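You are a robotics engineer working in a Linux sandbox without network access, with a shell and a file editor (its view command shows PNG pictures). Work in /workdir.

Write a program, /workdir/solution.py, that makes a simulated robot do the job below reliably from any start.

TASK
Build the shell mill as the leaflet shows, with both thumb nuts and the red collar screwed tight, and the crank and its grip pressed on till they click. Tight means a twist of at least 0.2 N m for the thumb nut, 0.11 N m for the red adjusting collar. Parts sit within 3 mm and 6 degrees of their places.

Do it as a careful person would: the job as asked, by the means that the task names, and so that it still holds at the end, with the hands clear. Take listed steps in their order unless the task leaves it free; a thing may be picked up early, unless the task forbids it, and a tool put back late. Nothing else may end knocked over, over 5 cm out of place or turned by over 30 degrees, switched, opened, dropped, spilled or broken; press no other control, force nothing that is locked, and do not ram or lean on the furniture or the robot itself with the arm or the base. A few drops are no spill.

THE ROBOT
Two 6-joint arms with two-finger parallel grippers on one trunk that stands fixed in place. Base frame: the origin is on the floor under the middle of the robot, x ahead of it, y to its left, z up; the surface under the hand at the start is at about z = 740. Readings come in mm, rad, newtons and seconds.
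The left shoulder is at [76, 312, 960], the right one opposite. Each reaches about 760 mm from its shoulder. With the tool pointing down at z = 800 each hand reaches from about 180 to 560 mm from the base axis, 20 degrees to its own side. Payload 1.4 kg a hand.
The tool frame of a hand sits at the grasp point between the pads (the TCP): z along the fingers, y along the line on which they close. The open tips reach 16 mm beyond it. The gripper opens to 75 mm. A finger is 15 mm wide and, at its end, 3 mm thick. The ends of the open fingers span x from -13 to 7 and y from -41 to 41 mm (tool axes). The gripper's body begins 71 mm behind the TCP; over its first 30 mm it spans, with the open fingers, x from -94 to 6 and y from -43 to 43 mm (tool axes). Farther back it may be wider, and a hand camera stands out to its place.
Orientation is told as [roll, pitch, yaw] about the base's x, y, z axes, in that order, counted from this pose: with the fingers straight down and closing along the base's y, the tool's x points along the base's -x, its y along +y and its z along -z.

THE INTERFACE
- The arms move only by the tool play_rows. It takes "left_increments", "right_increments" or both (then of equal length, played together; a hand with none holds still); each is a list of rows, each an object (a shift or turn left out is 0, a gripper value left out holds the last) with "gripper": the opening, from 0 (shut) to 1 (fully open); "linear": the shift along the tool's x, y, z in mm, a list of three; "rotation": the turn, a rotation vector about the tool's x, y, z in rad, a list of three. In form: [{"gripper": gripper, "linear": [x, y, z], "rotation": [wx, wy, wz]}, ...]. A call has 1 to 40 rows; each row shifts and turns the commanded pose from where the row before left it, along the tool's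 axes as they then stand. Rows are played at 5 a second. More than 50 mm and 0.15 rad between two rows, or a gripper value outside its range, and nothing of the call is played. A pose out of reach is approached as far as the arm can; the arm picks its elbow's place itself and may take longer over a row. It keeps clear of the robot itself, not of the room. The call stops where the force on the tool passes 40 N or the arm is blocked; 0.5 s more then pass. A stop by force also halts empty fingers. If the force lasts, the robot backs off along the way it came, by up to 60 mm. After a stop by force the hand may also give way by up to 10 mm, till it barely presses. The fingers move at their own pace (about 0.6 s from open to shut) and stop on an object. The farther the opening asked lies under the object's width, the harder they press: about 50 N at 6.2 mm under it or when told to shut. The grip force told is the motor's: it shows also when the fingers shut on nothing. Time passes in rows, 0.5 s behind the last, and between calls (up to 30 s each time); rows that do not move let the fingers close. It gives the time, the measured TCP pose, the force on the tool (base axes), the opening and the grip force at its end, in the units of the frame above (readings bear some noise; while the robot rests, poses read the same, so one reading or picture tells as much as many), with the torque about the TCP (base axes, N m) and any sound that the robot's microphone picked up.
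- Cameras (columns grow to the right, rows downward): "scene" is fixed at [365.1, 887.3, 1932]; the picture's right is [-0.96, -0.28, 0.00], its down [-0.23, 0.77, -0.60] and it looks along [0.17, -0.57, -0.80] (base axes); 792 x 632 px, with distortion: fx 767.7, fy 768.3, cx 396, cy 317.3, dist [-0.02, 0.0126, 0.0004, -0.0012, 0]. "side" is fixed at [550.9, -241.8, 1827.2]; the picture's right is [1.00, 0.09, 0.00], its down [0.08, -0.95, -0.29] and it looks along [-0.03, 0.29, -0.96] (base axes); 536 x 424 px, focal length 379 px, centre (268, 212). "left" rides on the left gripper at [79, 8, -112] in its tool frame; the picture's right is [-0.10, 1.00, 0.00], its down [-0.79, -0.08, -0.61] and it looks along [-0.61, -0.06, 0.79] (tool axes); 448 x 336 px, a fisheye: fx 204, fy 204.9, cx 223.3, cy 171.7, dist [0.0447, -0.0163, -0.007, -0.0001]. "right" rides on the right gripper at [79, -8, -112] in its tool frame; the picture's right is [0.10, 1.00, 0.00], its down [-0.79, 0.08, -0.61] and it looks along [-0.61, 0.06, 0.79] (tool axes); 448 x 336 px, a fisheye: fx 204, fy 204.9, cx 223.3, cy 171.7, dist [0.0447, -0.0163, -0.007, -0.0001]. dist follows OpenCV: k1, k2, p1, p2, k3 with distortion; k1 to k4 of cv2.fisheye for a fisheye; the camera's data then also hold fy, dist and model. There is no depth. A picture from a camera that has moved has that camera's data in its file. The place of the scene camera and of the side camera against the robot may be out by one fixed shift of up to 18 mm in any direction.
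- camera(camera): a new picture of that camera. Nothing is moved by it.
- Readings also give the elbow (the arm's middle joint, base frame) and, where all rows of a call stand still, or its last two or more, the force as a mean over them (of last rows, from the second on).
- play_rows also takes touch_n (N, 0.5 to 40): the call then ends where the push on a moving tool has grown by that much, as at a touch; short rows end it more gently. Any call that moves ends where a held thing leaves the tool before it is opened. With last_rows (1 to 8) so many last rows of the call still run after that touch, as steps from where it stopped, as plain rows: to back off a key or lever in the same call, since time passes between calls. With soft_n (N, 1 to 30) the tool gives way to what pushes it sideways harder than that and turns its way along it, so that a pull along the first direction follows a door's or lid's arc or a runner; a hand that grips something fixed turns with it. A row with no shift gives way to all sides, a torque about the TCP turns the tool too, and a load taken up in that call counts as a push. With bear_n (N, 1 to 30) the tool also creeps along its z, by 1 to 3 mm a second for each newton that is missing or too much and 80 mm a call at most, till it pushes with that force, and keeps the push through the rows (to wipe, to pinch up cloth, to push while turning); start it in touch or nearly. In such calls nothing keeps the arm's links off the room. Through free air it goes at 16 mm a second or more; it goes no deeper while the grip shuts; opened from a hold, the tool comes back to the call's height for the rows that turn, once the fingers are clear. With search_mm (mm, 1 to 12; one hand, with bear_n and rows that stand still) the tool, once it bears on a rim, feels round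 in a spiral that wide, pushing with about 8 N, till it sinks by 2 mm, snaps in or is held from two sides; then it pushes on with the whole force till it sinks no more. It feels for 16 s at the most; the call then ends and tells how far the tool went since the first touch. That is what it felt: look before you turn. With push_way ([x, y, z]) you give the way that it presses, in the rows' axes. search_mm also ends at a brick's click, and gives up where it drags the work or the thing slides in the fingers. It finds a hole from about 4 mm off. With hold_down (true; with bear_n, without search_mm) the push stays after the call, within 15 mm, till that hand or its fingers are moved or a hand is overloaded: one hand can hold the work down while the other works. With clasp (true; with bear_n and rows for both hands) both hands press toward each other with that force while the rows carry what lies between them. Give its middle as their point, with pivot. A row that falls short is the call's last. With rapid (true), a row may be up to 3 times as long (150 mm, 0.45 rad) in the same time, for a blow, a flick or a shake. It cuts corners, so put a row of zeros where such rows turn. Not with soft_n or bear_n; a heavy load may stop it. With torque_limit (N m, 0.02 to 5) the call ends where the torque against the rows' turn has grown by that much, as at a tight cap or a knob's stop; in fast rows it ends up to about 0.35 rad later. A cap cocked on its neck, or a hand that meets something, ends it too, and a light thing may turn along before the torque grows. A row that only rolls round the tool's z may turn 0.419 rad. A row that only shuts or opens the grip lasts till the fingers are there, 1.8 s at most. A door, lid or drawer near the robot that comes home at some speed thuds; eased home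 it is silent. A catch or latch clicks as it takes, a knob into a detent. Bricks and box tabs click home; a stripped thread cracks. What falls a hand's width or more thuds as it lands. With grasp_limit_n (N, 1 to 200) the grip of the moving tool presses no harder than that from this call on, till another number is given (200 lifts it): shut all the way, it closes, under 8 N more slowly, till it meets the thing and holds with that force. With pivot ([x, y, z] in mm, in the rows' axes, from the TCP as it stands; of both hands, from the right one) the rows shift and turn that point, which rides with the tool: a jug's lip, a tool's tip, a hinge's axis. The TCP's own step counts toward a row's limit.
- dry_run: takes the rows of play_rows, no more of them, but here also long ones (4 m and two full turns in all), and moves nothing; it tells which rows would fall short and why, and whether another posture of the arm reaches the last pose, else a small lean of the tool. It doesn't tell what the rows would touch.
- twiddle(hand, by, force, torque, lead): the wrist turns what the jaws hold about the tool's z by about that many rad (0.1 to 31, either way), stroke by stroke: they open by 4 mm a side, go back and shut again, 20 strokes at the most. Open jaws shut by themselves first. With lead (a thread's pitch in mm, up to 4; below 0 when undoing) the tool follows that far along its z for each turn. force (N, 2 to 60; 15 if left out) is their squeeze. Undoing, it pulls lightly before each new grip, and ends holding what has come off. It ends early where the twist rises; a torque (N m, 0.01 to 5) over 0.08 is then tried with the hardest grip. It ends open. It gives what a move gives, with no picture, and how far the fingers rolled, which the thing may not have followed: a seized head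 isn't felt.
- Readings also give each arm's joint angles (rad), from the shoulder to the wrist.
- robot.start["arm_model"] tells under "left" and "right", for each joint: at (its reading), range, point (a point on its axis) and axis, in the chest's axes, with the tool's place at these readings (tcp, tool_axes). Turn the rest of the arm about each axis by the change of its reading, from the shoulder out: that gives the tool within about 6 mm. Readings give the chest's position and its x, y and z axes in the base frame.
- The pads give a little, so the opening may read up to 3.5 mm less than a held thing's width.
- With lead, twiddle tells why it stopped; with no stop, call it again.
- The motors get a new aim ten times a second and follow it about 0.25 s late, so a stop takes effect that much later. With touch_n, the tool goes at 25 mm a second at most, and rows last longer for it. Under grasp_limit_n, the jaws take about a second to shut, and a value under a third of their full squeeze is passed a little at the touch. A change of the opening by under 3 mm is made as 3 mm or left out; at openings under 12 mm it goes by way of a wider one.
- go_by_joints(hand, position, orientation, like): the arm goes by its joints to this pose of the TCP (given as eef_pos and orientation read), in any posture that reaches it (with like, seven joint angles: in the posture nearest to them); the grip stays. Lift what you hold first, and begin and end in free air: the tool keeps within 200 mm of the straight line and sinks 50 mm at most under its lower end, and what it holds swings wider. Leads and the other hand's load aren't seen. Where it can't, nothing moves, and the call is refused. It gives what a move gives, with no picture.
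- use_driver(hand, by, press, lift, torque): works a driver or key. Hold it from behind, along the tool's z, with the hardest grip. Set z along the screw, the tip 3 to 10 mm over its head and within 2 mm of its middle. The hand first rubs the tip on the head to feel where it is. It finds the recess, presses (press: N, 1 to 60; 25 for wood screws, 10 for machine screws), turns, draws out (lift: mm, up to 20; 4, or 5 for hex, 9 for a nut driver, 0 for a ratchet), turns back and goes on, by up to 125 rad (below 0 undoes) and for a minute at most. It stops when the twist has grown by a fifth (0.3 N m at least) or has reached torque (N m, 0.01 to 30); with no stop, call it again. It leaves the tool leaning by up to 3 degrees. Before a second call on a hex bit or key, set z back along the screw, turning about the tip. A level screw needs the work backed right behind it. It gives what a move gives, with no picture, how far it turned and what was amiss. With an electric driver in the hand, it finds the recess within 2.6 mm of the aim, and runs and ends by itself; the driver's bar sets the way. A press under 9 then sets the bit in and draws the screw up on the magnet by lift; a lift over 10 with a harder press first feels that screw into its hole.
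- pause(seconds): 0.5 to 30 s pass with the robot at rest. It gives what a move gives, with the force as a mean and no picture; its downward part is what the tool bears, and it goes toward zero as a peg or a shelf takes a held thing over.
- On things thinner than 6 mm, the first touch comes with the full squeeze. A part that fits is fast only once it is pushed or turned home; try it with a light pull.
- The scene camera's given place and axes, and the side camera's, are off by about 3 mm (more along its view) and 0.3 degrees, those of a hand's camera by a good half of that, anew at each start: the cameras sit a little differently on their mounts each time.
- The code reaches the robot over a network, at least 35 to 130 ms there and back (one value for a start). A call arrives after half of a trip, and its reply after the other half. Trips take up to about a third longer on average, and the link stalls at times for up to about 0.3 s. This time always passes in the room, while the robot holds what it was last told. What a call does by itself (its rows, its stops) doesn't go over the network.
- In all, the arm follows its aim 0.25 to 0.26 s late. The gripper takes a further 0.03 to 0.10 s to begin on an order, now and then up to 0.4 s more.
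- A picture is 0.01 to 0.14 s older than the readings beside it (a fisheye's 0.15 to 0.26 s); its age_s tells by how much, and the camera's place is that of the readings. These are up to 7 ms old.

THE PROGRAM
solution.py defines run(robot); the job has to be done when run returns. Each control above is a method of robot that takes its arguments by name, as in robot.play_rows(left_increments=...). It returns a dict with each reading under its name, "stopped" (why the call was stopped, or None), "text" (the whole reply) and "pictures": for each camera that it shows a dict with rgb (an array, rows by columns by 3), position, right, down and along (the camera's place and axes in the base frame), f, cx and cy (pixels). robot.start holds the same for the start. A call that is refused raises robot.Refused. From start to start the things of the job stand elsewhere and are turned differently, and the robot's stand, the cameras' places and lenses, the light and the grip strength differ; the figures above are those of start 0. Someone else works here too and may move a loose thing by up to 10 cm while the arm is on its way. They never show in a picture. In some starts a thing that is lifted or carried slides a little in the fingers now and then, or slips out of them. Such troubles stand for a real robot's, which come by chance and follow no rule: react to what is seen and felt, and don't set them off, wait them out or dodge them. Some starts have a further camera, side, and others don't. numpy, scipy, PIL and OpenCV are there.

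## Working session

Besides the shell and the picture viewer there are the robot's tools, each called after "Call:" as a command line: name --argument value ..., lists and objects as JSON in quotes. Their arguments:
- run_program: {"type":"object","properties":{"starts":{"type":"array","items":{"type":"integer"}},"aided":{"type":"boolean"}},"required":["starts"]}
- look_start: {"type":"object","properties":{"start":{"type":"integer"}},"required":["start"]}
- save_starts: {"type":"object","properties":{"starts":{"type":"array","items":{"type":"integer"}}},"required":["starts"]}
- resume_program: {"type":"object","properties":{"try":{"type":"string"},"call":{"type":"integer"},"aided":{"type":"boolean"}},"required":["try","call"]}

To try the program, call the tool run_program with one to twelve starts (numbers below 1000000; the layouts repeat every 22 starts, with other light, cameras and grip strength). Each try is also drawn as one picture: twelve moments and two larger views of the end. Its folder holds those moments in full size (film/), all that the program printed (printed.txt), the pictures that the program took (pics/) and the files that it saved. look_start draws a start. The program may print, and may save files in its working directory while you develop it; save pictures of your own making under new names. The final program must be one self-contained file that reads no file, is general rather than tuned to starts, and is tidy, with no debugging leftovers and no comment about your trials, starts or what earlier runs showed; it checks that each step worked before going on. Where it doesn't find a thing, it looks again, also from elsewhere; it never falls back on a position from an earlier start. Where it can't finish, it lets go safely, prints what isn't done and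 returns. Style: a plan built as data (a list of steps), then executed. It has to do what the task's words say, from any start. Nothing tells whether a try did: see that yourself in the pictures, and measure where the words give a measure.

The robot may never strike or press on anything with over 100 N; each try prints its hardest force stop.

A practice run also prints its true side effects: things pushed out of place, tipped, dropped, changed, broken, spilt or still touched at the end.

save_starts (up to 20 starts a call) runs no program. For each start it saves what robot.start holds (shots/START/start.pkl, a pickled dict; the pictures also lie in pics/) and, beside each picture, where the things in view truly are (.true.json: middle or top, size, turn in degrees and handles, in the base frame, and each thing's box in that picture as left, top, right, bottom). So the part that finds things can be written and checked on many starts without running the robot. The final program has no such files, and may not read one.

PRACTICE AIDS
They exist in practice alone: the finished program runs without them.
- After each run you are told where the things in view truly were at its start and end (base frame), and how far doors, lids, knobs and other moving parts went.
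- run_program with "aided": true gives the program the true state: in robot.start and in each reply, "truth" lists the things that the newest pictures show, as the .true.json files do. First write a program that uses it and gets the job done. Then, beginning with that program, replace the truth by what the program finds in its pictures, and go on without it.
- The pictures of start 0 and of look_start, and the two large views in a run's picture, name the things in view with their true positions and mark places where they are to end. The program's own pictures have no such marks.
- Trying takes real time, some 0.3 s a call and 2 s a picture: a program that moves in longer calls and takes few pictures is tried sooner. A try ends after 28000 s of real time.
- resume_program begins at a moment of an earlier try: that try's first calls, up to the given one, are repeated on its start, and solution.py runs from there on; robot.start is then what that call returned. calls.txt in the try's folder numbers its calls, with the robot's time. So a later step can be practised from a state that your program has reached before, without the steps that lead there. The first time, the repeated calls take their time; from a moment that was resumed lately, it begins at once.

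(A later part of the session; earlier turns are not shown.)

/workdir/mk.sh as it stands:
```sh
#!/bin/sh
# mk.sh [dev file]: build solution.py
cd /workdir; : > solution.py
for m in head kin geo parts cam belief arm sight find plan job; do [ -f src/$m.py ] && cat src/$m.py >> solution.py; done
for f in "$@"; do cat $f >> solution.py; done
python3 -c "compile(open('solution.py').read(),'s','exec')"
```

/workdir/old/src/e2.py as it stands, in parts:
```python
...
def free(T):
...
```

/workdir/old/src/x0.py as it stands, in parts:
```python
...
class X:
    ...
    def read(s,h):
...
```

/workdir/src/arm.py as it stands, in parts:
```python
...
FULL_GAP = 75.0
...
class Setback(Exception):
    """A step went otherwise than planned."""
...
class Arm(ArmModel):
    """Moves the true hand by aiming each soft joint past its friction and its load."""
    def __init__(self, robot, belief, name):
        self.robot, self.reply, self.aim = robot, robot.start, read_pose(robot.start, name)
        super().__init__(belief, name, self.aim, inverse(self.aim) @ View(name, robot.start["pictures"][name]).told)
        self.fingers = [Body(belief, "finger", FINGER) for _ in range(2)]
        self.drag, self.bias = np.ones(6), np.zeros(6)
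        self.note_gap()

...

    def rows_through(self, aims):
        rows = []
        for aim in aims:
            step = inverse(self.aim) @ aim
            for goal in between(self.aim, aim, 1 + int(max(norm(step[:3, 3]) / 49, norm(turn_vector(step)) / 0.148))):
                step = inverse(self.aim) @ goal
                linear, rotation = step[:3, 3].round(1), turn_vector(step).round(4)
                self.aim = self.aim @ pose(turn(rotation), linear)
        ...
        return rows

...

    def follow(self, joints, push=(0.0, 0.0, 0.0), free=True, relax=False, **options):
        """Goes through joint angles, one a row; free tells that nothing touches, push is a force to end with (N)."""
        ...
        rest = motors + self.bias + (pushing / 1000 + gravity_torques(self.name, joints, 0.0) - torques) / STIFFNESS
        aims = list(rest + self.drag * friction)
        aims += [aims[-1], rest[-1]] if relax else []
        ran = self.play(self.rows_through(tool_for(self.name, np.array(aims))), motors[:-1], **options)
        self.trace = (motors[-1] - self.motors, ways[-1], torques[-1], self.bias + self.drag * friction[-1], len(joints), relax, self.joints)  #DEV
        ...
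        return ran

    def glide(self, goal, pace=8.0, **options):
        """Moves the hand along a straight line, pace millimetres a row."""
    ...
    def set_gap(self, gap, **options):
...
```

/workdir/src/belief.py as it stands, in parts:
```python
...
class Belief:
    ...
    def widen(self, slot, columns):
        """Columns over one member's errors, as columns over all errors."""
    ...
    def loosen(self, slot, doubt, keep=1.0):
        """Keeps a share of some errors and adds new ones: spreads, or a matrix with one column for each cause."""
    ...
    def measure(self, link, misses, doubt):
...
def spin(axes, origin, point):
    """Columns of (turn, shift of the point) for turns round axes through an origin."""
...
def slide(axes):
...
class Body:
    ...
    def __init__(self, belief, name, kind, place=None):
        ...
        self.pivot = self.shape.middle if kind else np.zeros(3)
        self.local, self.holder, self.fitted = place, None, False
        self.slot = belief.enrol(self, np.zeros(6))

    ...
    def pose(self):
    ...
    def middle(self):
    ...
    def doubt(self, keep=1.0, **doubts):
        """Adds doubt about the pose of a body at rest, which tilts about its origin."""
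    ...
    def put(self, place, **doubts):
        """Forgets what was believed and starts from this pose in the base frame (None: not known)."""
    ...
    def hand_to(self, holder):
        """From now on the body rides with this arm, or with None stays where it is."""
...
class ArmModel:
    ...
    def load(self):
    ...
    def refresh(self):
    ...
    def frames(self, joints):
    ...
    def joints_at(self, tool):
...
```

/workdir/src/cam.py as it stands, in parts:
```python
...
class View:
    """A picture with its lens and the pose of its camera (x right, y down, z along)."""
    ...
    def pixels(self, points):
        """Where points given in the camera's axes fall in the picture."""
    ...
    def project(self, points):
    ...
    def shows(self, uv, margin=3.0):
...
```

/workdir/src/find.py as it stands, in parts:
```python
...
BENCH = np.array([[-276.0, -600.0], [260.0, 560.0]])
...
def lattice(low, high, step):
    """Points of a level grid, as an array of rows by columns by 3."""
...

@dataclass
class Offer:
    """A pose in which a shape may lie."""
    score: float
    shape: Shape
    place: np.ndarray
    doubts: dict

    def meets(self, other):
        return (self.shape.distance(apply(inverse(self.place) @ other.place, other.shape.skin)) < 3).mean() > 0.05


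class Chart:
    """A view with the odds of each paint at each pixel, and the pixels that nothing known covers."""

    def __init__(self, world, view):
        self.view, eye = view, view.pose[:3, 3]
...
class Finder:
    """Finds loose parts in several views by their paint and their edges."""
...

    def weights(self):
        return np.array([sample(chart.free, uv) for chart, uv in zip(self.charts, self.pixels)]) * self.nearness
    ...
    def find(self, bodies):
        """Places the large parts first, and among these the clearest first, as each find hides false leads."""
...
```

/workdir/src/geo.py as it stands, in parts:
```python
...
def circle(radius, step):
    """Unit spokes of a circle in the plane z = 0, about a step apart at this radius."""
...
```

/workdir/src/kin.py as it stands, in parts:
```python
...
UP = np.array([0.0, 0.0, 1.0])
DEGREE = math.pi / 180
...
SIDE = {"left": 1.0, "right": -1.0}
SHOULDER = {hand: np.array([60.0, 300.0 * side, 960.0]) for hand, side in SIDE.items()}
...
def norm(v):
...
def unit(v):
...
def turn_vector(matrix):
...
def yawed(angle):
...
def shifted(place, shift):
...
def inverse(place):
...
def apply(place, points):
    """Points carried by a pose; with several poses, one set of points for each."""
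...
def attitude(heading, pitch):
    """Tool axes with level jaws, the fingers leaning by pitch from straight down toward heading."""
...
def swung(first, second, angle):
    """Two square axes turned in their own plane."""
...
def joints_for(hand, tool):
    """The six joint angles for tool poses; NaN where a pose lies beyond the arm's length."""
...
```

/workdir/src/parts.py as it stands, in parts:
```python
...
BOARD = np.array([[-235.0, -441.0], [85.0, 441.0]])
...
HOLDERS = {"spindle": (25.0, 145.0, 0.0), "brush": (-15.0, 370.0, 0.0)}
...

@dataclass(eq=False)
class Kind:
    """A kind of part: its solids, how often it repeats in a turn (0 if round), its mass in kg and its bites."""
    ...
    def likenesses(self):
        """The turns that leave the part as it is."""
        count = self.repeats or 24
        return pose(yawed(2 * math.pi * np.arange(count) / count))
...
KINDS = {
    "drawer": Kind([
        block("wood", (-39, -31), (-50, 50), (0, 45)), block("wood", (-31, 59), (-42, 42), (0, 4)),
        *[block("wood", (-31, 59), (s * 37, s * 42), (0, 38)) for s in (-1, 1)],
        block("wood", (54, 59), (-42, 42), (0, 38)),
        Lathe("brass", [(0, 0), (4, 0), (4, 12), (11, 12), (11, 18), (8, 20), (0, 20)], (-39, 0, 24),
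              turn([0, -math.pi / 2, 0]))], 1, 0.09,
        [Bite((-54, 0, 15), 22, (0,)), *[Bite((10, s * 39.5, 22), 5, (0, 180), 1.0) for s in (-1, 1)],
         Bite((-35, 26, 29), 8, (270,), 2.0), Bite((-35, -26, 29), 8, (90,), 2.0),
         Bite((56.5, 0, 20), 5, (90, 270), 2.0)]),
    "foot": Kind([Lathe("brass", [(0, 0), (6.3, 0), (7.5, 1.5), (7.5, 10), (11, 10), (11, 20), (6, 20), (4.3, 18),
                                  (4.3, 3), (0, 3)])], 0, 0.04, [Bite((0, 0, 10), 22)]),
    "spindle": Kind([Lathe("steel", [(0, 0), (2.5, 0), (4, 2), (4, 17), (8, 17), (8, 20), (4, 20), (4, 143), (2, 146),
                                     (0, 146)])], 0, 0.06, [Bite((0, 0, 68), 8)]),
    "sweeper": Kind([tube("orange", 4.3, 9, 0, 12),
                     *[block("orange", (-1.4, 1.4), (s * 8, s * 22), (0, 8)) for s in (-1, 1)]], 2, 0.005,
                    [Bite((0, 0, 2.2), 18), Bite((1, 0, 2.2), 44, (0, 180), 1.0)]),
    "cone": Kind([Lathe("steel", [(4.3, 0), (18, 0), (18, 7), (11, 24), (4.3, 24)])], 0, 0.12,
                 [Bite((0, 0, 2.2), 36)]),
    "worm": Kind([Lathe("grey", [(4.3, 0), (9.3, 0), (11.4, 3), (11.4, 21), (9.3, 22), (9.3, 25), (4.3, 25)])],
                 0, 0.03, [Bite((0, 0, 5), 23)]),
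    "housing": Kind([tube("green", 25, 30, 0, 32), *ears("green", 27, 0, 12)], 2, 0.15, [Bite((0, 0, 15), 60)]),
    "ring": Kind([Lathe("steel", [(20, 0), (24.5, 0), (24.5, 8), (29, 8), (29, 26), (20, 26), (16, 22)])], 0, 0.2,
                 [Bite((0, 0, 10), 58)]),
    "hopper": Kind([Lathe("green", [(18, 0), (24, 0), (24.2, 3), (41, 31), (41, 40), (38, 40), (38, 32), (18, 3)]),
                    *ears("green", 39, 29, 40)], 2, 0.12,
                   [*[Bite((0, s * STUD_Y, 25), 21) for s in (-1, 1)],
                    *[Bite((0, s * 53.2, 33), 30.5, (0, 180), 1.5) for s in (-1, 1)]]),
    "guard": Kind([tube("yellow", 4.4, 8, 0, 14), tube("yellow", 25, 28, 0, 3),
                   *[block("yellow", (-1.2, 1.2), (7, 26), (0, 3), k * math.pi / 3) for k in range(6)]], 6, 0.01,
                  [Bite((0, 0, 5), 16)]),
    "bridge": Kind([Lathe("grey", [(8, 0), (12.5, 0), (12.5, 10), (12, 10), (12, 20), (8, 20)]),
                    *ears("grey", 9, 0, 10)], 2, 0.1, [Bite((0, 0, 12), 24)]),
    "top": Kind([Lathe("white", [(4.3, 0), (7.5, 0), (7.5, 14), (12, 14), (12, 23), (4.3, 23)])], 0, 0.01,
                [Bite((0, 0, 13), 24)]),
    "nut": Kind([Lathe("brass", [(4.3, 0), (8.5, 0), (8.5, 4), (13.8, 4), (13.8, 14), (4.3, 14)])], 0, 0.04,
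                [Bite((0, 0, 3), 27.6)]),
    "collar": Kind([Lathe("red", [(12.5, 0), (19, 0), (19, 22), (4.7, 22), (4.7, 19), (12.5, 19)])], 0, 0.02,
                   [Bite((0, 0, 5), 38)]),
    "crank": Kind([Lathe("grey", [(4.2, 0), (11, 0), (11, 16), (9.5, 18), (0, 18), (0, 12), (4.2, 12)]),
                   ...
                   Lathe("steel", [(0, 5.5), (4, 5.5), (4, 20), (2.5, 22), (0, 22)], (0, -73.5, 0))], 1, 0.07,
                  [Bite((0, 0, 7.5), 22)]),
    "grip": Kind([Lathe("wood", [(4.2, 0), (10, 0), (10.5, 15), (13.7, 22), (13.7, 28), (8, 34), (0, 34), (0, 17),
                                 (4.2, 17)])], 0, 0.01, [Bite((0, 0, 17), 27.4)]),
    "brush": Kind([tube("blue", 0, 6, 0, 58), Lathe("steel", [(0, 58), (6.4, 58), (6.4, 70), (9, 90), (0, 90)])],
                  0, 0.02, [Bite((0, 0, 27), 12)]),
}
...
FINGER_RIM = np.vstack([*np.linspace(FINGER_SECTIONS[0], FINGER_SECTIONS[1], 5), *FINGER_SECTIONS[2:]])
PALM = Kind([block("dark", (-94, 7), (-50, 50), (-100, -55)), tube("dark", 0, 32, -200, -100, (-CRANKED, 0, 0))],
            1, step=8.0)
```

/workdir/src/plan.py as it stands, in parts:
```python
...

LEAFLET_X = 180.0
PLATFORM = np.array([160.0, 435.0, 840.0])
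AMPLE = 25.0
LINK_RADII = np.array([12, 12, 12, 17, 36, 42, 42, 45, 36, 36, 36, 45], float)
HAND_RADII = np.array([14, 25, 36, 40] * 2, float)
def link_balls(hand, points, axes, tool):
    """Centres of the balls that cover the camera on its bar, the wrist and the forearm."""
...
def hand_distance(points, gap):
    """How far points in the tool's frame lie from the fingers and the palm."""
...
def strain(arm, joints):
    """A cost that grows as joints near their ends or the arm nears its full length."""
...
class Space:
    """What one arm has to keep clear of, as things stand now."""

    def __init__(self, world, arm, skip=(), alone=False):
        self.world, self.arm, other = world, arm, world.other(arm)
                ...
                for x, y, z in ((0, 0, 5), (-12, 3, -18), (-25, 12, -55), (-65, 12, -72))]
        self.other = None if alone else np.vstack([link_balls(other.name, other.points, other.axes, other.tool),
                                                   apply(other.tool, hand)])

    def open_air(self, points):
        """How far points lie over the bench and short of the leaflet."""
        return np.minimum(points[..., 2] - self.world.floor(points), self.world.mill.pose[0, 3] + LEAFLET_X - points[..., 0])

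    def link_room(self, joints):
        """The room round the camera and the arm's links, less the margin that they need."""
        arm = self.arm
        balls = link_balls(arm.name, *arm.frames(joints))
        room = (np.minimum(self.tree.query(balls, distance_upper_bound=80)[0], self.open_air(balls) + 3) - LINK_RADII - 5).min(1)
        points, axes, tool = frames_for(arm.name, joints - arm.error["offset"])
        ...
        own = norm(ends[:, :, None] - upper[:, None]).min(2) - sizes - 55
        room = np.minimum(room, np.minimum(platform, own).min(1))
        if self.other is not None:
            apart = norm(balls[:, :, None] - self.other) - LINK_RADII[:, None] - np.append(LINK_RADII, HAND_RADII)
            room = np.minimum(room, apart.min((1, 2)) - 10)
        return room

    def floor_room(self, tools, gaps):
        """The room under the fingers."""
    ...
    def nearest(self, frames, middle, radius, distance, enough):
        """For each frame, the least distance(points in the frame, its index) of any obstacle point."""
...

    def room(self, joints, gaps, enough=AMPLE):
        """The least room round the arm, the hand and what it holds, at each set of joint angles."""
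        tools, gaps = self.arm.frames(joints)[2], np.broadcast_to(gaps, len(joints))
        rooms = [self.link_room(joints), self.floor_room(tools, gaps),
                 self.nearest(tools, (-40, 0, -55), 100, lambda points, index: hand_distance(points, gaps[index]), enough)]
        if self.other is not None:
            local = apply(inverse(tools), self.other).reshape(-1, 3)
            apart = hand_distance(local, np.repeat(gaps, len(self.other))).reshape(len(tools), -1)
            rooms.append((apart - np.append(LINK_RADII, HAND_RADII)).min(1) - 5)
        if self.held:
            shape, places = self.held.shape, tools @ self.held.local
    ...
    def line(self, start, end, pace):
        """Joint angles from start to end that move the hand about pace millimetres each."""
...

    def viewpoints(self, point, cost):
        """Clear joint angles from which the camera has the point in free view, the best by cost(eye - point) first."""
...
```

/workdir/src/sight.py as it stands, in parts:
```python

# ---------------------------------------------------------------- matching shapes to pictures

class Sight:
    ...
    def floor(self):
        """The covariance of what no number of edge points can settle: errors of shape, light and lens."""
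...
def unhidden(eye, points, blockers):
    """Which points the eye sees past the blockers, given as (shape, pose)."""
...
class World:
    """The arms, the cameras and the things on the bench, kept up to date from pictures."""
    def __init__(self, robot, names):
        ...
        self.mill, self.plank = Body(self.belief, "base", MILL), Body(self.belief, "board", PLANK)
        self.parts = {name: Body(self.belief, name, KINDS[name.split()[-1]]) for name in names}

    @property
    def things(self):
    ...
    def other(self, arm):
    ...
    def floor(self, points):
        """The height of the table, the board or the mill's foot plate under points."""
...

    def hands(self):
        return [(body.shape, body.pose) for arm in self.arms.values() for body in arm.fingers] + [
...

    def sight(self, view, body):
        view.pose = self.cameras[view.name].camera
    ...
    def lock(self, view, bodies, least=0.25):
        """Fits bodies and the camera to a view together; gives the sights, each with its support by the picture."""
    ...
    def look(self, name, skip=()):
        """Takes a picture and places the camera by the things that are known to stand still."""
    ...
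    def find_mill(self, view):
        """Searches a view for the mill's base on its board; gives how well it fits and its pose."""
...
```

```bash
cd /workdir && python3 - <<'E'
p='/workdir/src/parts.py';s=open(p).read()
a=s.index('@dataclass\nclass Bite');b=s.index('@dataclass(eq=False)\nclass Kind')
s=s[:a]+'''@dataclass
class Bite:
    """Where the jaws may take a part: a point between them, the width there, and the headings that fit."""
    point: tuple
    width: float
    headings: tuple = tuple(range(0, 360, 10))
    cost: float = 0.0
    depth: float = 5.5

    def tools(self, heading, pitch):
        """Tool poses in the part's frame, with the finger tips a depth beyond the point."""
        anchor = np.stack([3.2 * abs(np.sin(2 * pitch)), 0 * pitch, 0 * pitch + 16 - self.depth], -1)
        return pose(attitude(heading, pitch), self.point) @ pose(position=-anchor)


'''+s[b:]
s=s.replace("count = self.repeats or 24","count = self.repeats or 36")
for x,y in [('''[Bite((-54, 0, 15), 22, (0,)), *[Bite((10, s * 39.5, 22), 5, (0, 180), 1.0) for s in (-1, 1)],
         Bite((-35, 26, 29), 8, (270,), 2.0), Bite((-35, -26, 29), 8, (90,), 2.0),
         Bite((56.5, 0, 20), 5, (90, 270), 2.0)]''','''[Bite((-54, 0, 24), 22, (0,), depth=10), *[Bite((5, s * 39.5, 27), 5, (0, 180), 1.0) for s in (-1, 1)],
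         *[Bite((-35, s * 26, 35), 8, (90, 270), 2.0) for s in (-1, 1)], Bite((56.5, 0, 26), 5, (90, 270), 2.0)]'''),
 ("(0, 0, 10), 22","(0, 0, 16.3), 22"),("[Bite((0, 0, 68), 8)]","[Bite((0, 0, 82), 8, depth=12), Bite((0, 0, 72), 8, cost=2.0, depth=3.5)]"),
 ("(0, 0, 2.2), 18","(0, 0, 8.7), 18"),("(1, 0, 2.2), 44","(0, 0, 8.5), 44"),("(0, 0, 2.2), 36","(0, 0, 8.3), 36"),("(0, 0, 5), 23","(0, 0, 11), 23"),
 ("(0, 0, 15), 60","(0, 0, 21), 60"),("(0, 0, 10), 58","(0, 0, 17.5), 58"),("STUD_Y, 25), 21","STUD_Y, 32), 21"),("53.2, 33)","53.2, 39.5)"),
 ("(0, 0, 5), 16","(0, 0, 11.5), 16"),("(0, 0, 12), 24","(0, 0, 18.5), 24"),("(0, 0, 13), 24","(0, 0, 19.7), 24"),("(0, 0, 3), 27.6","(0, 0, 9.5), 27.6"),
 ("(0, 0, 5), 38","(0, 0, 12), 38"),("(0, 0, 7.5), 22","(0, 0, 13.8), 22"),("(0, 0, 17), 27.4","(0, 0, 23), 27.4"),("[Bite((0, 0, 27), 12)]","[Bite((0, 0, 40), 12, depth=10), Bite((0, 0, 35), 12, cost=2.0, depth=4)]")]:
    assert x in s,x
    s=s.replace(x,y)
open(p,'w').write(s)

p='/workdir/src/plan.py';s=open(p).read()
s=s.replace("LEAFLET_X = 180.0\n","")
a=s.index('    def __init__(self, world, arm, skip');b=s.index('        cells = ')
s=s[:a]+'''    def __init__(self, world, arm, skip=(), other_joints=None):
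        self.world, self.arm, other = world, arm, world.other(arm)
        self.held = arm.held if arm.held not in skip else None
        points = np.vstack([apply(body.pose, body.shape.skin) for body in world.things
                            if body not in skip and body is not arm.held])
'''+s[b:]
a=s.index('        self.other = None if alone');b=s.index('    def link_room')
s=s[:a]+'''        frames = other.frames(np.array([other.joints] if other_joints is None else other_joints))
        self.other = np.hstack([link_balls(other.name, *frames), apply(frames[2], hand)]).reshape(-1, 3)
        self.other_radii = np.resize(np.append(LINK_RADII, HAND_RADII), len(self.other))

'''+s[b:]
s=s.replace('self.open_air','self.world.open_air')
s=s.replace('''        room = np.minimum(room, np.minimum(platform, own).min(1))
        if self.other is not None:
            apart = norm(balls[:, :, None] - self.other) - LINK_RADII[:, None] - np.append(LINK_RADII, HAND_RADII)
            room = np.minimum(room, apart.min((1, 2)) - 10)
        return room
''','''        apart = (cdist(balls.reshape(-1, 3), self.other) - self.other_radii).min(1).reshape(len(balls), -1) - LINK_RADII - 10
        return np.column_stack([room, platform, own, apart]).min(1)
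''')
s=s.replace('''        rooms = [self.link_room(joints), self.floor_room(tools, gaps),
                 self.nearest(tools, (-40, 0, -55), 100, lambda points, index: hand_distance(points, gaps[index]), enough)]
        if self.other is not None:
            local = apply(inverse(tools), self.other).reshape(-1, 3)
            apart = hand_distance(local, np.repeat(gaps, len(self.other))).reshape(len(tools), -1)
            rooms.append((apart - np.append(LINK_RADII, HAND_RADII)).min(1) - 5)
''','''        apart = hand_distance(apply(inverse(tools), self.other).reshape(-1, 3), np.repeat(gaps, len(self.other)))
        rooms = [self.link_room(joints), self.floor_room(tools, gaps) * floor_worth,
                 (apart.reshape(len(tools), -1) - self.other_radii).min(1) - 5,
                 self.nearest(tools, (-40, 0, -55), 100, lambda points, index: hand_distance(points, gaps[index]), enough)]
''').replace("def room(self, joints, gaps, enough=AMPLE):","def room(self, joints, gaps, enough=AMPLE, floor_worth=1.0):")
a=s.index('    def viewpoints')
s=s[:a]+'''    def viewpoints(self, points, cost, subject=None):
        """Clear joint angles from which the camera shows the points, the best by cost(eye - points) first."""
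        arm, point = self.arm, points.mean(0)
        away = point - SHOULDER[arm.name]
        bearing, rise, distance, aside, dip = (grid.ravel() for grid in np.meshgrid(
            math.atan2(away[1], away[0]) + np.arange(-90, 91, 15) * DEGREE, np.arange(5, 80, 12) * DEGREE,
            [130.0, 155.0, 185.0, 225.0, 280.0, 340.0], [-0.6, 0.0, 0.6], [0.0, 0.27, 0.52]))
        offsets = distance[:, None] * swung(-swung(*np.eye(3)[:2], bearing)[0], UP, rise)[0]
        rotations = attitude(bearing + aside + 0.1 * SIDE[arm.name], 0.913 - rise + dip)
        tools = pose(rotations, point + offsets - rotations @ arm.mount[:3, 3])
        joints = arm.joints_at(tools)
        costs = cost(offsets) + 0.3 * strain(arm, joints) + 0.3 * abs(aside) + 0.1 * abs(joints[:, 5])
        costs[(aside == 0) & (dip == 0)] = np.inf
        order = np.argsort(costs)[:np.isfinite(costs).sum()]
        clear = (index for batch in np.array_split(order, len(order) // 60 + 1) if len(batch)
                 for index in batch[self.room(joints[batch], arm.gap) > 20])
        blockers = [(body.shape, body.pose) for body in self.world.things if body is not subject and not body.holder]
        blockers += self.world.other(arm).hand_at(self.world.other(arm).tool)

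        def total(index):
            camera = tools[index] @ arm.mount
            shown = arm.lens.shows(arm.lens.pixels(apply(inverse(camera), points)), 20)
            return costs[index] - 4 * np.mean(shown & unhidden(camera[:3, 3], points, blockers + arm.hand_at(tools[index])))

        return joints[sorted(itertools.islice(clear, 60), key=total)]


# ---------------------------------------------------------------- choosing grasps

PITCHES = np.union1d(np.arange(-180, 180, 10), np.arange(-35, 70, 10)) * DEGREE
SPARE_GAP = 14.0


class Grasps:
    """All the ways to hold a kind of part; those that differ only by a likeness of the part share a family."""

    def __init__(self, kind):
        rows = [(bite, tool) for bite in kind.bites for tool in bite.tools(
            *(grid.ravel() for grid in np.meshgrid(np.radians(bite.headings), PITCHES)))]
        self.bites, self.tools = [bite for bite, _ in rows], np.array([tool for _, tool in rows])
        self.widths, self.costs = np.array([(bite.width, bite.cost) for bite in self.bites]).T
        marks = (kind.likenesses[:, None] @ self.tools).reshape(-1, len(rows), 16) @ np.sqrt(np.arange(2.5, 18))
        _, firsts, self.family = np.unique(marks.min(0).round(6), return_index=True, return_inverse=True)
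        rooms = np.array([hand_distance(apply(inverse(self.tools[index]), kind.shape.skin), self.widths[index] + 3).min()
                          for index in firsts])
        self.costs[rooms[self.family] < 1.2] = np.inf

    def by_family(self, costs):
        least = np.full(self.family.max() + 1, np.inf)
        np.minimum.at(least, self.family, costs)
        return least


@cache
def grasps_of(kind):
    return Grasps(kind)


@dataclass(eq=False)
class Stop:
    """A pose in which a part is taken or left, the way to it, and from how far off it may slide there."""
    place: np.ndarray
    way: np.ndarray
    slack: float = 0.0
    cost: float = 0.0


@dataclass
class Move:
    """One pick and place: the tool in the part's frame, the part's next pose, and how far short of it to let go."""
    arm: Arm
    bite: Bite
    grasp: np.ndarray
    place: np.ndarray
    short: float
    last: bool


class Router:
    """Finds the cheapest chain of picks and places that brings a part to one of some goals."""

    def __init__(self, world, body):
        self.world, self.body, self.grasps = world, body, grasps_of(body.kind)
        self.spaces = [Space(world, arm, [body], [world.other(arm).home]) for arm in world.arms.values()]
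        self.costs, self.tables, self.shorts = {}, {}, {}

    def rough_costs(self, stop):
        """Rates each arm's grasps at a stop by reach alone."""
        tools = stop.place @ self.grasps.tools
        tried = np.flatnonzero(np.isfinite(self.grasps.costs) & (tools[:, 2, 2] < 0.2) & (abs(tools[:, 2, 1]) < 0.75))
        self.costs[stop] = np.full((2, len(tools)), np.inf)
        for costs, space in zip(self.costs[stop], self.spaces):
            there, before = (space.arm.joints_at(shifted(tools[tried], share * stop.way)) for share in (0, 1))
            twist = 0.3 * (there[:, 4] - 1.57) ** 2 + 0.1 * there[:, 5] ** 2
            total = strain(space.arm, there) + strain(space.arm, before) + np.nan_to_num(twist)
            costs[tried] = total + self.grasps.costs[tried] + stop.cost
        self.tables[stop] = np.concatenate([self.grasps.by_family(costs) for costs in self.costs[stop]]) + 0.8

    def exact_costs(self, stop):
        """Adds what the lack of room round each grasp costs, and finds how near the stop each one gets."""
        length = norm(stop.way)
        offs = np.array([off for off in (0, 2, 5, 10, 16, 23, 31, 40, 50, 70, 100) if off < length] + [length])
        offs = offs if stop.slack else np.append(offs[:-1:3], length)
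        self.shorts[stop] = np.zeros_like(self.costs[stop])
        skin = self.body.shape.skin[::1 + len(self.body.shape.skin) // 400]
        for costs, shorts, space in zip(self.costs[stop], self.shorts[stop], self.spaces):
            tried = np.flatnonzero(np.isfinite(costs))
            for batch in np.array_split(tried, len(tried) // 30 + 1) if len(tried) else ():
                tools = shifted((stop.place @ self.grasps.tools[batch])[:, None], np.outer(offs, stop.way / length)).reshape(-1, 4, 4)
                gaps = np.repeat(np.minimum(self.grasps.widths[batch] + SPARE_GAP, FULL_GAP), len(offs))
                room = space.room(space.arm.joints_at(tools), gaps, 10.0, floor_worth=3.0)
                if not stop.slack:
                    own = hand_distance(apply(inverse(tools) @ stop.place, skin).reshape(-1, 3), np.repeat(gaps, len(skin)))
                    room = np.minimum(room, 3 * own.reshape(len(tools), -1).min(1))
                room = np.minimum.accumulate(room.reshape(len(batch), -1)[:, ::-1], 1)[:, ::-1]
                extra = np.where((room > 2.0) & (offs <= stop.slack), 6 / np.maximum(room, 1) - 0.6 + offs / 8, np.inf)
                costs[batch] += extra.min(1)
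                shorts[batch] = offs[extra.argmin(1)]
        self.tables[stop] = np.concatenate([self.grasps.by_family(costs) for costs in self.costs[stop]])

    def chain(self, layers):
        """The cost of the best chain through one stop of each layer, its stops, and the holds between them."""
        reached, trail = np.zeros(len(layers[0])), []
        tables = [np.array([self.tables[stop] for stop in layer]) for layer in layers]
        for before, after in zip(tables, tables[1:]):
            taken = reached[:, None] + before
            left = taken.min(0) + after
            reached = left.min(1)
            trail.append((left.argmin(1), taken.argmin(0)))
        index, holds = [reached.argmin()], []
        for hold_for, stop_for in reversed(trail):
            holds.insert(0, hold_for[index[0]])
            index.insert(0, stop_for[holds[0]])
        return reached.min(), [layer[k] for layer, k in zip(layers, index)], holds

    def checked_chain(self, layers):
        for stop in itertools.chain(*layers):
            if stop not in self.tables:
                self.rough_costs(stop)
        for _ in range(25):
            cost, stops, holds = self.chain(layers)
            unchecked = [stop for stop in (stops[0], *stops[::-1]) if stop not in self.shorts]
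            if cost == np.inf or not unchecked:
                return cost + 4 * len(holds), stops, holds
            self.exact_costs(unchecked[0])
        return np.inf, [], []

    def first_move(self, start, goals, halts):
        """The first move of the best chain; halts() gives the stops where the part may be put down on the way."""
        best = self.checked_chain([[start], goals])
        between_stops = halts() if best[0] > 13 else []
        for count in (1, 2, 3):
            if between_stops and best[0] > 6 + 7 * count:
                best = min(best, self.checked_chain([[start], *[between_stops] * count, goals]), key=lambda each: each[0])
        cost, stops, holds = best
        if cost == np.inf:
            raise Setback(f"no grasp brings the {self.body.name} to its place")
        side, family = divmod(holds[0], len(self.tables[start]) // 2)
        take, leave = (np.where(self.grasps.family == family, self.costs[stop][side], np.inf).argmin() for stop in stops[:2])
        place = stops[1].place @ self.grasps.tools[leave] @ inverse(self.grasps.tools[take])
        print(f"  route {self.body.name} cost {cost:.1f} n {len(holds)} checked {len(self.shorts)}")  #DEV
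        return Move(self.spaces[side].arm, self.grasps.bites[take], self.grasps.tools[take], place,
                    self.shorts[stops[1]][side, leave], len(holds) == 1)
'''
open(p,'w').write(s)

p='/workdir/src/arm.py';s=open(p).read()
s=s.replace('''        super().__init__(belief, name, self.aim, inverse(self.aim) @ View(name, robot.start["pictures"][name]).told)
''','''        self.lens = View(name, robot.start["pictures"][name])
        super().__init__(belief, name, self.aim, inverse(self.aim) @ self.lens.told)
        self.home = joints_for(name, pose(attitude(0.25 * SIDE[name], 0.35), (310, 430 * SIDE[name], 1020)))
''').replace('''    def rows_through(''','''    def hand_at(self, tool):
        """The shapes of the hand, each with its pose."""
        return [(finger.shape, tool @ finger.local) for finger in self.fingers] + [(PALM.shape, tool)]

    def rows_through(''')
s=s.replace("        aims += [aims[-1], rest[-1]] if relax else []\n","").replace(", relax=False","").replace("        aims = list(rest + self.drag * friction)\n","").replace("np.array(aims)","rest + self.drag * friction")
s='\n'.join(l for l in s.split('\n') if '#DEV' not in l)
open(p,'w').write(s)

p='/workdir/src/sight.py';s=open(p).read()
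a=s.index('    def hands(self)');b=s.index('    def sight(self')
s=s[:a]+'''    def open_air(self, points):
        """How far points lie over the bench and short of the leaflet."""
        x, y, z = np.moveaxis(apply(inverse(self.mill.pose), points), -1, 0)
        return np.minimum(points[..., 2] - self.floor(points), np.interp(y, *self.leaflet) + LEAFLET_LEAN * z - x)

    def hands(self):
        return [each for arm in self.arms.values() for each in arm.hand_at(arm.tool)]

'''+s[b:]
s=s.replace('''KINDS[name.split()[-1]]) for name in names}
''','''KINDS[name.split()[-1]]) for name in names}
        self.leaflet = [-160.0, -120.0], [260.0, 115.0]
''')
open(p,'w').write(s)
p='/workdir/src/parts.py';s=open(p).read().replace('CUP = ','LEAFLET_LEAN = 0.42\nCUP = ');open(p,'w').write(s)
p='/workdir/src/find.py';s=open(p).read()
s=s.replace('''    def weights(self):''','''    def leaflet(self):
        """Along the mill's y: how far behind the mill the table is free."""
        x, y = (np.arange(low, high + 0.1, 4) for low, high in BENCH.T)
        behind = np.where(self.clutter & (x[:, None] > BOARD[1, 0]) & (y > -300), x[:, None], x[-1]).min(0)
        return y, cv2.erode(behind[None], np.ones((1, 11)))[0] - 4

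    def weights(self):''')
open(p,'w').write(s)
p='/workdir/src/belief.py';s=open(p).read().replace("self.local, self.holder, self.fitted = place, None, False","self.local, self.holder, self.fitted, self.score = place, None, False, 1.0");open(p,'w').write(s)
E
cat > src/job.py <<'E'


# ---------------------------------------------------------------- looking and handling

SURVEY = ((-165, 75), (-165, 230), (-165, 400), (20, 400), (20, 230), (105, 20))
SURE_FIND = 0.45


def lean_of(place):
    return math.acos(np.clip(place[2, 2], -1, 1)) / DEGREE


class Bench(World):
    """Moves the arms about the bench, finds the parts, picks them up and puts them down."""

    def travel(self, arm, goals):
        """Goes by a clear way to the first of the goals (joint angles) that has one."""
        for goal in goals:
            path = Space(self, arm).path(goal, 25.0 if arm.held else 40.0) if np.isfinite(goal).all() else None
            if path is not None:
                if not arm.follow(path):
                    raise Setback(f"the {arm.name} arm was stopped: {arm.reply['stopped']}")
                return
        raise Setback(f"the {arm.name} arm finds no clear way")

    def park(self, arm):
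        if abs(arm.joints - arm.home).max() > 0.15:
            self.travel(arm, [arm.home])

    def view(self, arm, points, cost, subject=None):
        """Looks at points from the best place that the arm's camera can get to."""
        self.park(self.other(arm))
        self.travel(arm, Space(self, arm).viewpoints(np.array(points), cost, subject)[:6])
        return self.look(arm.name, skip=[subject])

    def nearer_arm(self, point):
        return min(self.arms.values(), key=lambda arm: norm(point - SHOULDER[arm.name]))

    def get_bearings(self):
        """Finds the mill, and learns from a few looks at it how each arm differs from its readings."""
        fixed = [name for name in self.cameras if name not in self.arms]
        for name in (*fixed, *self.arms):
            fit, place = self.find_mill(self.snap(name))
            if fit > 0.5:
                break
        else:
            raise Setback("the mill's base isn't to be seen")
        self.mill.put(place)
        self.plank.put(place)
        for name, spot in HOLDERS.items():
            self.parts[name].put(place @ pose(position=spot), tilt=1.0, level=0.5, height=0.1)
        for arm in self.arms.values():
            arm.follow(Space(self, arm).line(arm.joints, arm.home, 40.0))
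        for name in fixed:
            self.look(name)
        for arm in self.arms.values():
            back = unit((SHOULDER[arm.name] - self.mill.middle) * [1, 1, 0])
            for swing, reach, rise in ((0.0, 250, 250), (-0.4, 170, 190), (0.35, 230, 120)):
                wish = yawed(swing * SIDE[arm.name]) @ back * reach + UP * rise
                view = self.view(arm, [self.mill.middle], lambda offsets: norm(offsets - wish) / 50, self.plank)
                self.lock(view, arm.fingers)
            arm.set_gap(0.0)

    def survey(self):
        """Views of the whole bench, taken from high enough to pass over anything on it."""
        views = []
        for arm in reversed(self.arms.values()):
            side = SIDE[arm.name]
            for x, y in SURVEY:
                point = apply(self.mill.pose, [x, side * y, 0])
                wish = unit((SHOULDER[arm.name] - point) * [1, 1, 0]) * 110 + UP * 250 if x < 100 else [-30, side * 200, 230]
                views.append(self.view(arm, [point], lambda offsets: norm(offsets - wish) / 50 + 10 * (offsets[:, 2] < 205)))
        return views

    def close_ups(self, body, count):
        """Near views of a part from directions that differ well."""
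        arm, views = self.nearer_arm(body.middle), []
        points = apply(body.pose, body.shape.skin[::1 + len(body.shape.skin) // 20])
        if arm.gap > 5:
            arm.set_gap(0.0)

        def cost(offsets):
            alike = sum(np.exp(4 * (unit(offsets) @ unit(view.pose[:3, 3] - body.middle) - 1)) for view in views)
            return abs(norm(offsets) - 100 - 1.5 * body.shape.radius) / 50 + 3 * alike - unit(offsets)[:, 2]

        for _ in range(count):
            views.append(self.view(arm, points, cost, body))
        return views

    def find_parts(self, bodies, views):
        """Finds parts in views, and looks closer at those that are unclear or don't stand upright."""
        studied = {}
        for _ in range(4):
            for body in bodies:
                body.put(None)
            Finder(self, views).find(bodies)
            print("found", *(f"{b.name}:{b.score:.2f}" + (f"(t{lean_of(b.pose):.0f})" if b.known and lean_of(b.pose) > 2 else "") for b in bodies))  #DEV
            bodies = [body for body in bodies if not body.known or body.score < SURE_FIND or lean_of(body.pose) > 8]
            fresh = [body for body in bodies if body.known and norm(body.middle - studied.get(body, np.inf)) > 25]
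            if not fresh:
                break
            for body in sorted(fresh, key=lambda body: -body.middle[1]):
                studied[body] = body.middle
                views = views + self.close_ups(body, 3)

    def take_stock(self):
        views = self.survey()
        self.leaflet = Finder(self, views).leaflet()
        self.find_parts([body for body in self.parts.values() if not body.known], views)

    def confirm(self, body):
        """Makes sure by a near view where a loose part lies."""
        view, = self.close_ups(body, 1)
        body.doubt(level=1.0, yaw=2.0)
        sight = self.lock(view, [body]).get(body)
        print("  confirm", body.name, sight and round(sight.support, 2))  #DEV

    def halts(self, body, rests, keep_clear=()):
        """Stops on free spots of the board."""
        shape, spots = body.shape, []
        others = np.vstack([apply(thing.pose, thing.shape.skin) for thing in self.things if thing is not body] + list(keep_clear))
        grid = apply(self.mill.pose, lattice(BOARD[0] + shape.radius + 4, BOARD[1] - shape.radius - 4, 10).reshape(-1, 3))
        tree = KDTree(others[:, :2])
        merit = np.minimum(tree.query(grid[:, :2])[0] - shape.radius, 70) - 0.02 * norm(grid - body.middle)
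        while len(spots) < 12 and merit.max() > -30:
            spots.append(grid[merit.argmax()])
            merit[norm(grid - spots[-1]) < 70] = -np.inf
        stops = []
        for spot, rest in itertools.product(spots, rests):
            repeats = body.kind.repeats if abs(rest[2, 2]) > 0.99 else 1
            for yaw in np.radians(np.arange(0, 360 / repeats, 30) if repeats else [0]):
                place = pose(yawed(yaw) @ rest, spot) @ pose(position=-shape.middle)
                skin = apply(place, shape.skin)
                if tree.query(skin[::3, :2])[0].min() > 10:
                    stops.append(Stop(shifted(place, UP * (spot[2] - skin[:, 2].min())), UP * 30, cost=lean_of(place) / 180))
        return stops

    def take(self, move, body):
        """Picks a part up."""
        arm = move.arm
        self.park(self.other(arm))
        arm.set_gap(move.bite.width + SPARE_GAP)
        tips = apply(body.pose @ move.grasp, FINGER_RIM)[:, 2].min()
        over = min(apply(body.pose, body.shape.skin)[:, 2].max() - tips, 90) + 12
        self.travel(arm, [arm.joints_at(shifted(body.pose @ move.grasp, UP * over))])
        self.look(arm.name)
        arm.glide(shifted(body.pose @ move.grasp, UP * 8))
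        self.look(arm.name)
        for _ in range(3):
            arm.glide(body.pose @ move.grasp, pace=3.0)
            miss = (inverse(body.pose @ move.grasp) @ arm.tool)[:3, 3]
            print("  grasp miss", arm.tool[:3, :3] @ miss)  #DEV
            if norm(miss[::2]) < 1.3:
                break
        arm.set_gap(0.0, grasp_limit_n=200)
        print("  gap", arm.gap, move.bite.width, arm.reply[arm.name + "_finger_force"])  #DEV
        if not -4.5 < arm.gap - move.bite.width < 2:
            raise Setback(f"the jaws didn't close on the {body.name} as planned")
        self.note_hold(arm, body, move)
        arm.glide(shifted(arm.tool, UP * 32))
        self.track(arm, [self.look(arm.name)])

    def note_hold(self, arm, body, move):
        """The shut jaws have centred the part and turned it square to themselves."""
        body.hand_to(arm)
        arm.held = body
        self.belief.loosen(body.slot, np.array([0.05, 0.012, 0.05 * (len(move.bite.headings) < 3) + 0.01, 0.4, 3.0, 0.4]))
        point, across = apply(body.local, move.bite.point), (body.local @ move.grasp)[:3, 1]
        link = np.hstack([spin(np.eye(3), apply(body.local, body.pivot), point), slide(np.eye(3))])
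        axes = np.eye(3)[::2] if len(move.bite.headings) < 3 else unit(np.cross(body.local[:3, 2], [0, 1, 0]))[None]
        misses = [-point[1], *axes @ np.cross(across, [0, 1, 0])]
        self.belief.measure(self.belief.widen(body.slot, np.vstack([link[4], axes @ link[:3]])), misses, [0.3] + [0.01] * len(axes))

    def track(self, arm, views):
        """Finds how the held part sits in the jaws, also if it has slid."""
        body = arm.held
        for shift, angle in ((0.5, 0.015), (5.0, 0.17)):
            before = body.local
            self.belief.loosen(body.slot, np.array([angle / 5, angle, angle / 5, shift, shift / 10, shift]))
            supports = [sights[body].support for view in views if body in (sights := self.lock(view, [body]))]
            slid = norm(apply(body.local, body.pivot) - apply(before, body.pivot))
            swing = norm(turn_vector(inverse(before) @ body.local))
            print("  track", np.array(supports), f"slid {slid:.1f} {swing / DEGREE:.1f}")  #DEV
            if min(supports, default=0) > 0.25 and slid < 1.5 and swing < 0.03:
                break

    def let_go(self, arm, way):
        """Opens the jaws and draws the hand away."""
        body = arm.held
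        body.hand_to(None)
        arm.set_gap(arm.gap + SPARE_GAP)
        arm.held = None
        arm.glide(shifted(arm.tool, way))

    def put_down(self, arm, place):
        body = arm.held
        self.travel(arm, [arm.joints_at(shifted(place, UP * 20) @ inverse(body.local))])
        self.track(arm, [self.look(arm.name)])
        arm.glide(shifted(place, UP * 5) @ inverse(body.local))
        arm.glide(shifted(place, -UP) @ inverse(body.local), pace=2.0, free=False)
        self.let_go(arm, UP * 35)
        body.put(place, level=2.5, yaw=5.0, tilt=0.3 + lean_of(place) / 30, height=0.3)
        self.look(arm.name)

    def fetch(self, body, goals):
        """Takes a part in a hold that suits one of the goals, putting it down on the way if need be."""
        for _ in range(5):
            self.confirm(body)
            rests = [rest for rest in body.kind.rests if rest[2, 2] > body.pose[2, 2] - 0.25]
            move = Router(self, body).first_move(Stop(body.pose, UP * 35), goals, lambda: self.halts(body, rests))
            self.take(move, body)
            if move.last:
                return move
            self.put_down(move.arm, move.place)
        raise Setback(f"the {body.name} can't be turned the right way")


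class Fitter(Bench):
    """Fits parts to the mill with one hand while the other hand's camera watches from the side."""

    def post_watcher(self, arm, places):
        """Brings the other hand's camera to where it shows the held part in all these poses, from the side."""
        body, watcher = arm.held, self.other(arm)
        if watcher.gap > 5:
            watcher.set_gap(0.0)
        ahead = unit((body.middle - arm.camera[:3, 3]) * [1, 1, 0])
        points = apply(places, body.shape.skin[::1 + len(body.shape.skin) // 10]).reshape(-1, 3)
        space = Space(self, watcher, other_joints=[arm.joints, *arm.joints_at(places @ inverse(body.local))])
        self.travel(watcher, space.viewpoints(points, lambda offsets: norm(offsets) / 90 + 3 * (
            unit(offsets * [1, 1, 0]) @ ahead) ** 2 + 2 * abs(unit(offsets)[:, 2] - 0.45))[:6])

    def observe(self, arm):
        self.track(arm, [self.look(name) for name in self.arms])

    def steer(self, arm, place, **options):
        return arm.glide(place @ inverse(arm.held.local), **options)

    def gate_pose(self, gate, seat):
        guide, point = gate
        return pose(seat[:3, :3], apply({"base": self.mill, **self.parts}[guide].pose, point))

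    def pass_gate(self, arm, gate, seat, depth):
        body = arm.held
        for _ in range(4):
            for height in (8.0, 4.0, 3.0, 2.5):
                self.steer(arm, shifted(self.gate_pose(gate, seat), UP * height), pace=4.0)
                self.observe(arm)
                miss = body.pose[:3, 3] - self.gate_pose(gate, seat)[:3, 3]
                print("  gate miss", miss, turn_vector(body.pose @ inverse(seat)) / DEGREE)  #DEV
                if height < 5 and norm(miss[:2]) < 1.0:
                    break
            self.steer(arm, shifted(self.gate_pose(gate, seat), -UP * depth), pace=2.0, free=False)
            miss = body.pose[:3, 3] - self.gate_pose(gate, seat)[:3, 3]
            print("  entered", miss)  #DEV
            if miss[2] < -0.6 * depth:
                return
        raise Setback(f"the {body.name} doesn't go on")

    def lower(self, body, seat, gates, slack):
        seat = self.mill.pose @ pose(position=seat)
        way = UP * (self.gate_pose(gates[0], seat)[2, 3] + 16 - seat[2, 3])
        move = self.fetch(body, [Stop(seat, way, slack)])
        arm, seat = move.arm, move.place
        self.travel(arm, [arm.joints_at(shifted(seat, way) @ inverse(body.local))])
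        self.post_watcher(arm, shifted(seat, np.array([way - 12 * UP, way - 16 * UP, UP * move.short])))
        self.observe(arm)
        for gate in gates:
            self.pass_gate(arm, gate, seat, min(8.0, self.gate_pose(gate, seat)[2, 3] - seat[2, 3]))
        self.steer(arm, shifted(seat, UP * move.short), pace=5.0, free=False)
        print("  lowered", (inverse(self.mill.pose) @ body.pose)[:3, 3], "short", move.short)  #DEV
        self.observe(arm)
        self.let_go(arm, -25 * arm.tool[:3, 2] + 5 * UP)
        body.put(seat, level=1.0, height=3.0, yaw=4.0, tilt=1.5)
        body.fitted = True
        for part in self.parts.values():
            if part.fitted:
                part.doubt(level=0.4, tilt=1.2, yaw=2.0)
        sights = [self.look(name).sights.get(body) for name in self.arms]
        print("  seated", (inverse(self.mill.pose) @ body.pose)[:3, 3], turn_vector(body.pose @ inverse(seat)) / DEGREE, [s and round(s.support, 2) for s in sights])  #DEV
        self.park(self.other(arm))
E
cat > dev.py <<'E'
import pickle,builtins,traceback
np.set_printoptions(precision=2,suppress=True,linewidth=200,legacy='1.25')
LOG=open('log.txt','w');NC=[0];PICS=[];NP=[0]
def print(*a): builtins.print(f'[{NC[0]}]',*a,file=LOG,flush=True)
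def crop(v,c,half,n=300,pts=()):
    c=np.array(c);o=v.pose[:3,3];a=unit(c-o);r=unit(np.cross(a,UP)) if abs(a[2])<.97 else unit(np.cross(a,[1,0,0]));d=np.cross(a,r)
    g=np.linspace(-half,half,n);P=c+g[None,:,None]*r+g[:,None,None]*d
    uv=v.project(P).astype('f');im=cv2.remap(v.rgb,uv[...,0],uv[...,1],cv2.INTER_CUBIC)[...,::-1].copy()
    for P in pts:
        Q=(P-o)/((P-o)@a)[:,None]*np.linalg.norm(c-o)
        for u in (np.c_[Q@r,Q@d]/half+1)/2*(n-1):
            if abs(u).max()<5000: cv2.circle(im,tuple(int(x*8) for x in u),4,(255,255,0),-1,cv2.LINE_AA,3)
    return im
class Rb:
    def __init__(s,r): s.r=r;s.start=r.start;s.Refused=r.Refused
    def __getattr__(s,n):
        def f(**k):
            o=getattr(s.r,n)(**k);NC[0]+=1
            if o.get('stopped'): print('STOPPED',o['stopped'])
            for l in o['text'].split('\n'):
                if any(w in l.lower() for w in('sound','heard','click','thud','crack')): print('SOUND',l)
            return o
        return f
FOCUS=[None];REC=[]
_snap=World.snap
def flush(w):
    while PICS:
        v,n,mot=PICS.pop(0)
        if v.name in SIDE and np.allclose(mot,w.arms[v.name].motors): v.pose=w.cameras[v.name].camera
        REC.append(dict(call=n,name=v.name,pose=v.pose,things={b.name:b.pose for b in w.things},focus=FOCUS[0],tools={h:(a.tool,a.gap) for h,a in w.arms.items()}))
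def snap(w,name):
    v=_snap(w,name);PICS.append((v,NC[0],w.arms[name].motors.copy() if name in SIDE else 0));return v
World.snap=snap
WW=[None];_play=Arm.play
def play(a,*x,**k): flush(WW[0]);return _play(a,*x,**k)
Arm.play=play
def hp(t): return f"h{math.atan2(-t[0,1],t[1,1])/DEGREE:.0f} p{math.atan2(-t[2,0],-t[2,2])/DEGREE:.0f}"
_fm=Router.first_move
def fm(s,*a,**k):
    t=time.process_time();m=_fm(s,*a,**k);print('  move',m.arm.name,m.bite.point,'from',apply(inverse(s.world.mill.pose),s.body.middle).round(),hp(s.body.pose@m.grasp),'to',(inverse(s.world.mill.pose)@m.place)[:3,3].round(),hp(m.place@m.grasp),'short',m.short,'cpu %.1f'%(time.process_time()-t));return m
Router.first_move=fm
def checkpoint(w,tag):
    flush(w);nm=lambda b:b and b.name
    S=dict(call=NC[0],cov=w.belief.cov,world={k:v for k,v in vars(w).items() if k not in('robot','belief','arms','cameras','mill','plank','parts')},
      bodies=[{k:(nm(v) if k=='holder' else v) for k,v in vars(b).items() if k not in('belief','kind','shape')} for b in w.belief.members if isinstance(b,Body)],
      arms={h:{k:(nm(v) if k=='held' else v) for k,v in vars(a).items() if k not in('robot','belief','lens','fingers','error','reply','bite')} for h,a in w.arms.items()},cams=list(w.cameras),pics=PIC0[0])
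    pickle.dump(S,open(f'ck_{tag.replace(" ","_")}.pkl','wb'));print('CHECKPOINT',tag,'t',max(a.reply['t'] for a in w.arms.values()),'cpu %.0f'%time.process_time())
PIC0=[None]
def begin(robot,cls,names,ck=None):
    rb=Rb(robot)
    if ck:
        S=pickle.load(open(ck,'rb'));rb.start={**robot.start,'pictures':S['pics']};NC[0]=S['call']
        if 'left_eef_pos' not in rb.start: rb.start={**rb.pause(seconds=.5),'pictures':S['pics']}
    PIC0[0]={k:{**p,'rgb':np.zeros(p['rgb'].shape[:2]+(0,),'u1')} for k,p in rb.start['pictures'].items()}
    w=WW[0]=cls(rb,names)
    if ck:
        w.belief.cov=S['cov'];vars(w).update(S['world'])
        for b,d in zip([b for b in w.belief.members if isinstance(b,Body)],S['bodies']): vars(b).update(d);b.holder=d['holder'] and w.arms[d['holder']]
        for h,a in w.arms.items():
            d=dict(S['arms'][h]);a.values[:]=d.pop('values');vars(a).update(d);a.held=d['held'] and w.parts[d['held']];a.refresh()
    return w
def finish():
    flush(WW[0]);pickle.dump(REC,open('rec.pkl','wb'))
E
cat > exp2.py <<'E'
NAMES=[k for k in KINDS if k!='nut']+['left nut','right nut']
SP=("spindle",(0,0,146))
STEPS=[('foot',(0,0,58),[('base',(0,0,68))],3),('spindle',(0,0,61),[('foot',(0,0,20))],3),('sweeper',(0,0,81),[SP],50),('cone',(0,0,93),[SP],50),('worm',(0,0,117),[SP],50),
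('housing',(0,0,68),[('base',(0,0,188))],50),('ring',(0,0,92),[('housing',(0,0,32))],50),('hopper',(0,0,118),[('base',(0,0,159))],10),('guard',(0,0,142),[SP],30),('bridge',(0,0,158),[SP,('base',(0,0,188))],10),('top',(0,0,164),[SP,('bridge',(0,0,20))],5)]
def run(robot):
    w=begin(robot,Fitter,NAMES)
    try:
        w.get_bearings();w.take_stock()
        for n,seat,gates,slack in STEPS:
            checkpoint(w,n);FOCUS[0]=n;w.lower(w.parts[n],seat,gates,slack)
        checkpoint(w,'end')
    except Exception: print(traceback.format_exc())
    finish()
E
./mk.sh dev.py exp2.py
```

```text
(no output)
```

Call:
run_program --starts '[0]' --aided true

```text
start 0: the program ran to its end; ended at 74 s after 47 calls; force stops 0; side effects: none; picture: runs/014_start0/film.png
truly, at the start (base frame, mm): meal drawer middle [550.0, -130.0, 771.0], turned -90.0 degrees; brass foot bush middle [332.0, -1.0, 759.0], turned -8.0 degrees; mill spindle middle [580.0, 195.0, 822.0], turned -90.0 degrees; orange sweeper middle [342.0, -148.0, 755.0], turned 129.0 degrees; cone burr middle [452.0, 273.0, 761.0], turned 81.0 degrees; feed worm middle [347.0, -246.0, 761.0], turned 78.0 degrees; burr housing middle [590.0, 310.0, 765.0], turned -90.0 degrees; ring burr middle [415.0, -260.0, 762.0], turned -90.0 degrees; green hopper middle [549.0, -320.0, 769.0], turned -5.0 degrees; finger guard middle [465.0, 354.0, 756.0], turned 121.0 degrees; mill bridge middle [619.0, 468.0, 759.0], turned -82.0 degrees; white top bush middle [543.0, 197.0, 760.0], turned 46.0 degrees; burr brush middle [540.0, 420.0, 794.0], turned -90.0 degrees; thumb nut middle [386.0, 66.0, 756.0], turned 133.0 degrees; thumb nut middle [351.0, 212.0, 756.0], turned 139.0 degrees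; red adjusting collar middle [363.0, 410.0, 760.0], turned -59.0 degrees
truly, at the end (base frame, mm): meal drawer middle [550.0, -130.0, 771.0], turned -90.0 degrees; brass foot bush middle [332.0, -1.0, 759.0], turned -8.0 degrees; mill spindle middle [580.0, 195.0, 822.0], turned -90.0 degrees; orange sweeper middle [342.0, -148.0, 755.0], turned 129.0 degrees; cone burr middle [452.0, 273.0, 761.0], turned 81.0 degrees; feed worm middle [347.0, -246.0, 761.0], turned 78.0 degrees; burr housing middle [590.0, 310.0, 765.0], turned -90.0 degrees; ring burr middle [415.0, -260.0, 762.0], turned -90.0 degrees; green hopper middle [549.0, -320.0, 769.0], turned -5.0 degrees; finger guard middle [465.0, 354.0, 756.0], turned 121.0 degrees; mill bridge middle [619.0, 468.0, 759.0], turned -82.0 degrees; white top bush middle [543.0, 197.0, 760.0], turned 46.0 degrees; burr brush middle [540.0, 420.0, 794.0], turned -90.0 degrees; thumb nut middle [386.0, 66.0, 756.0], turned 133.0 degrees; thumb nut middle [351.0, 212.0, 756.0], turned 139.0 degrees; red adjusting collar middle [363.0, 410.0, 760.0], turned -59.0 degrees
```

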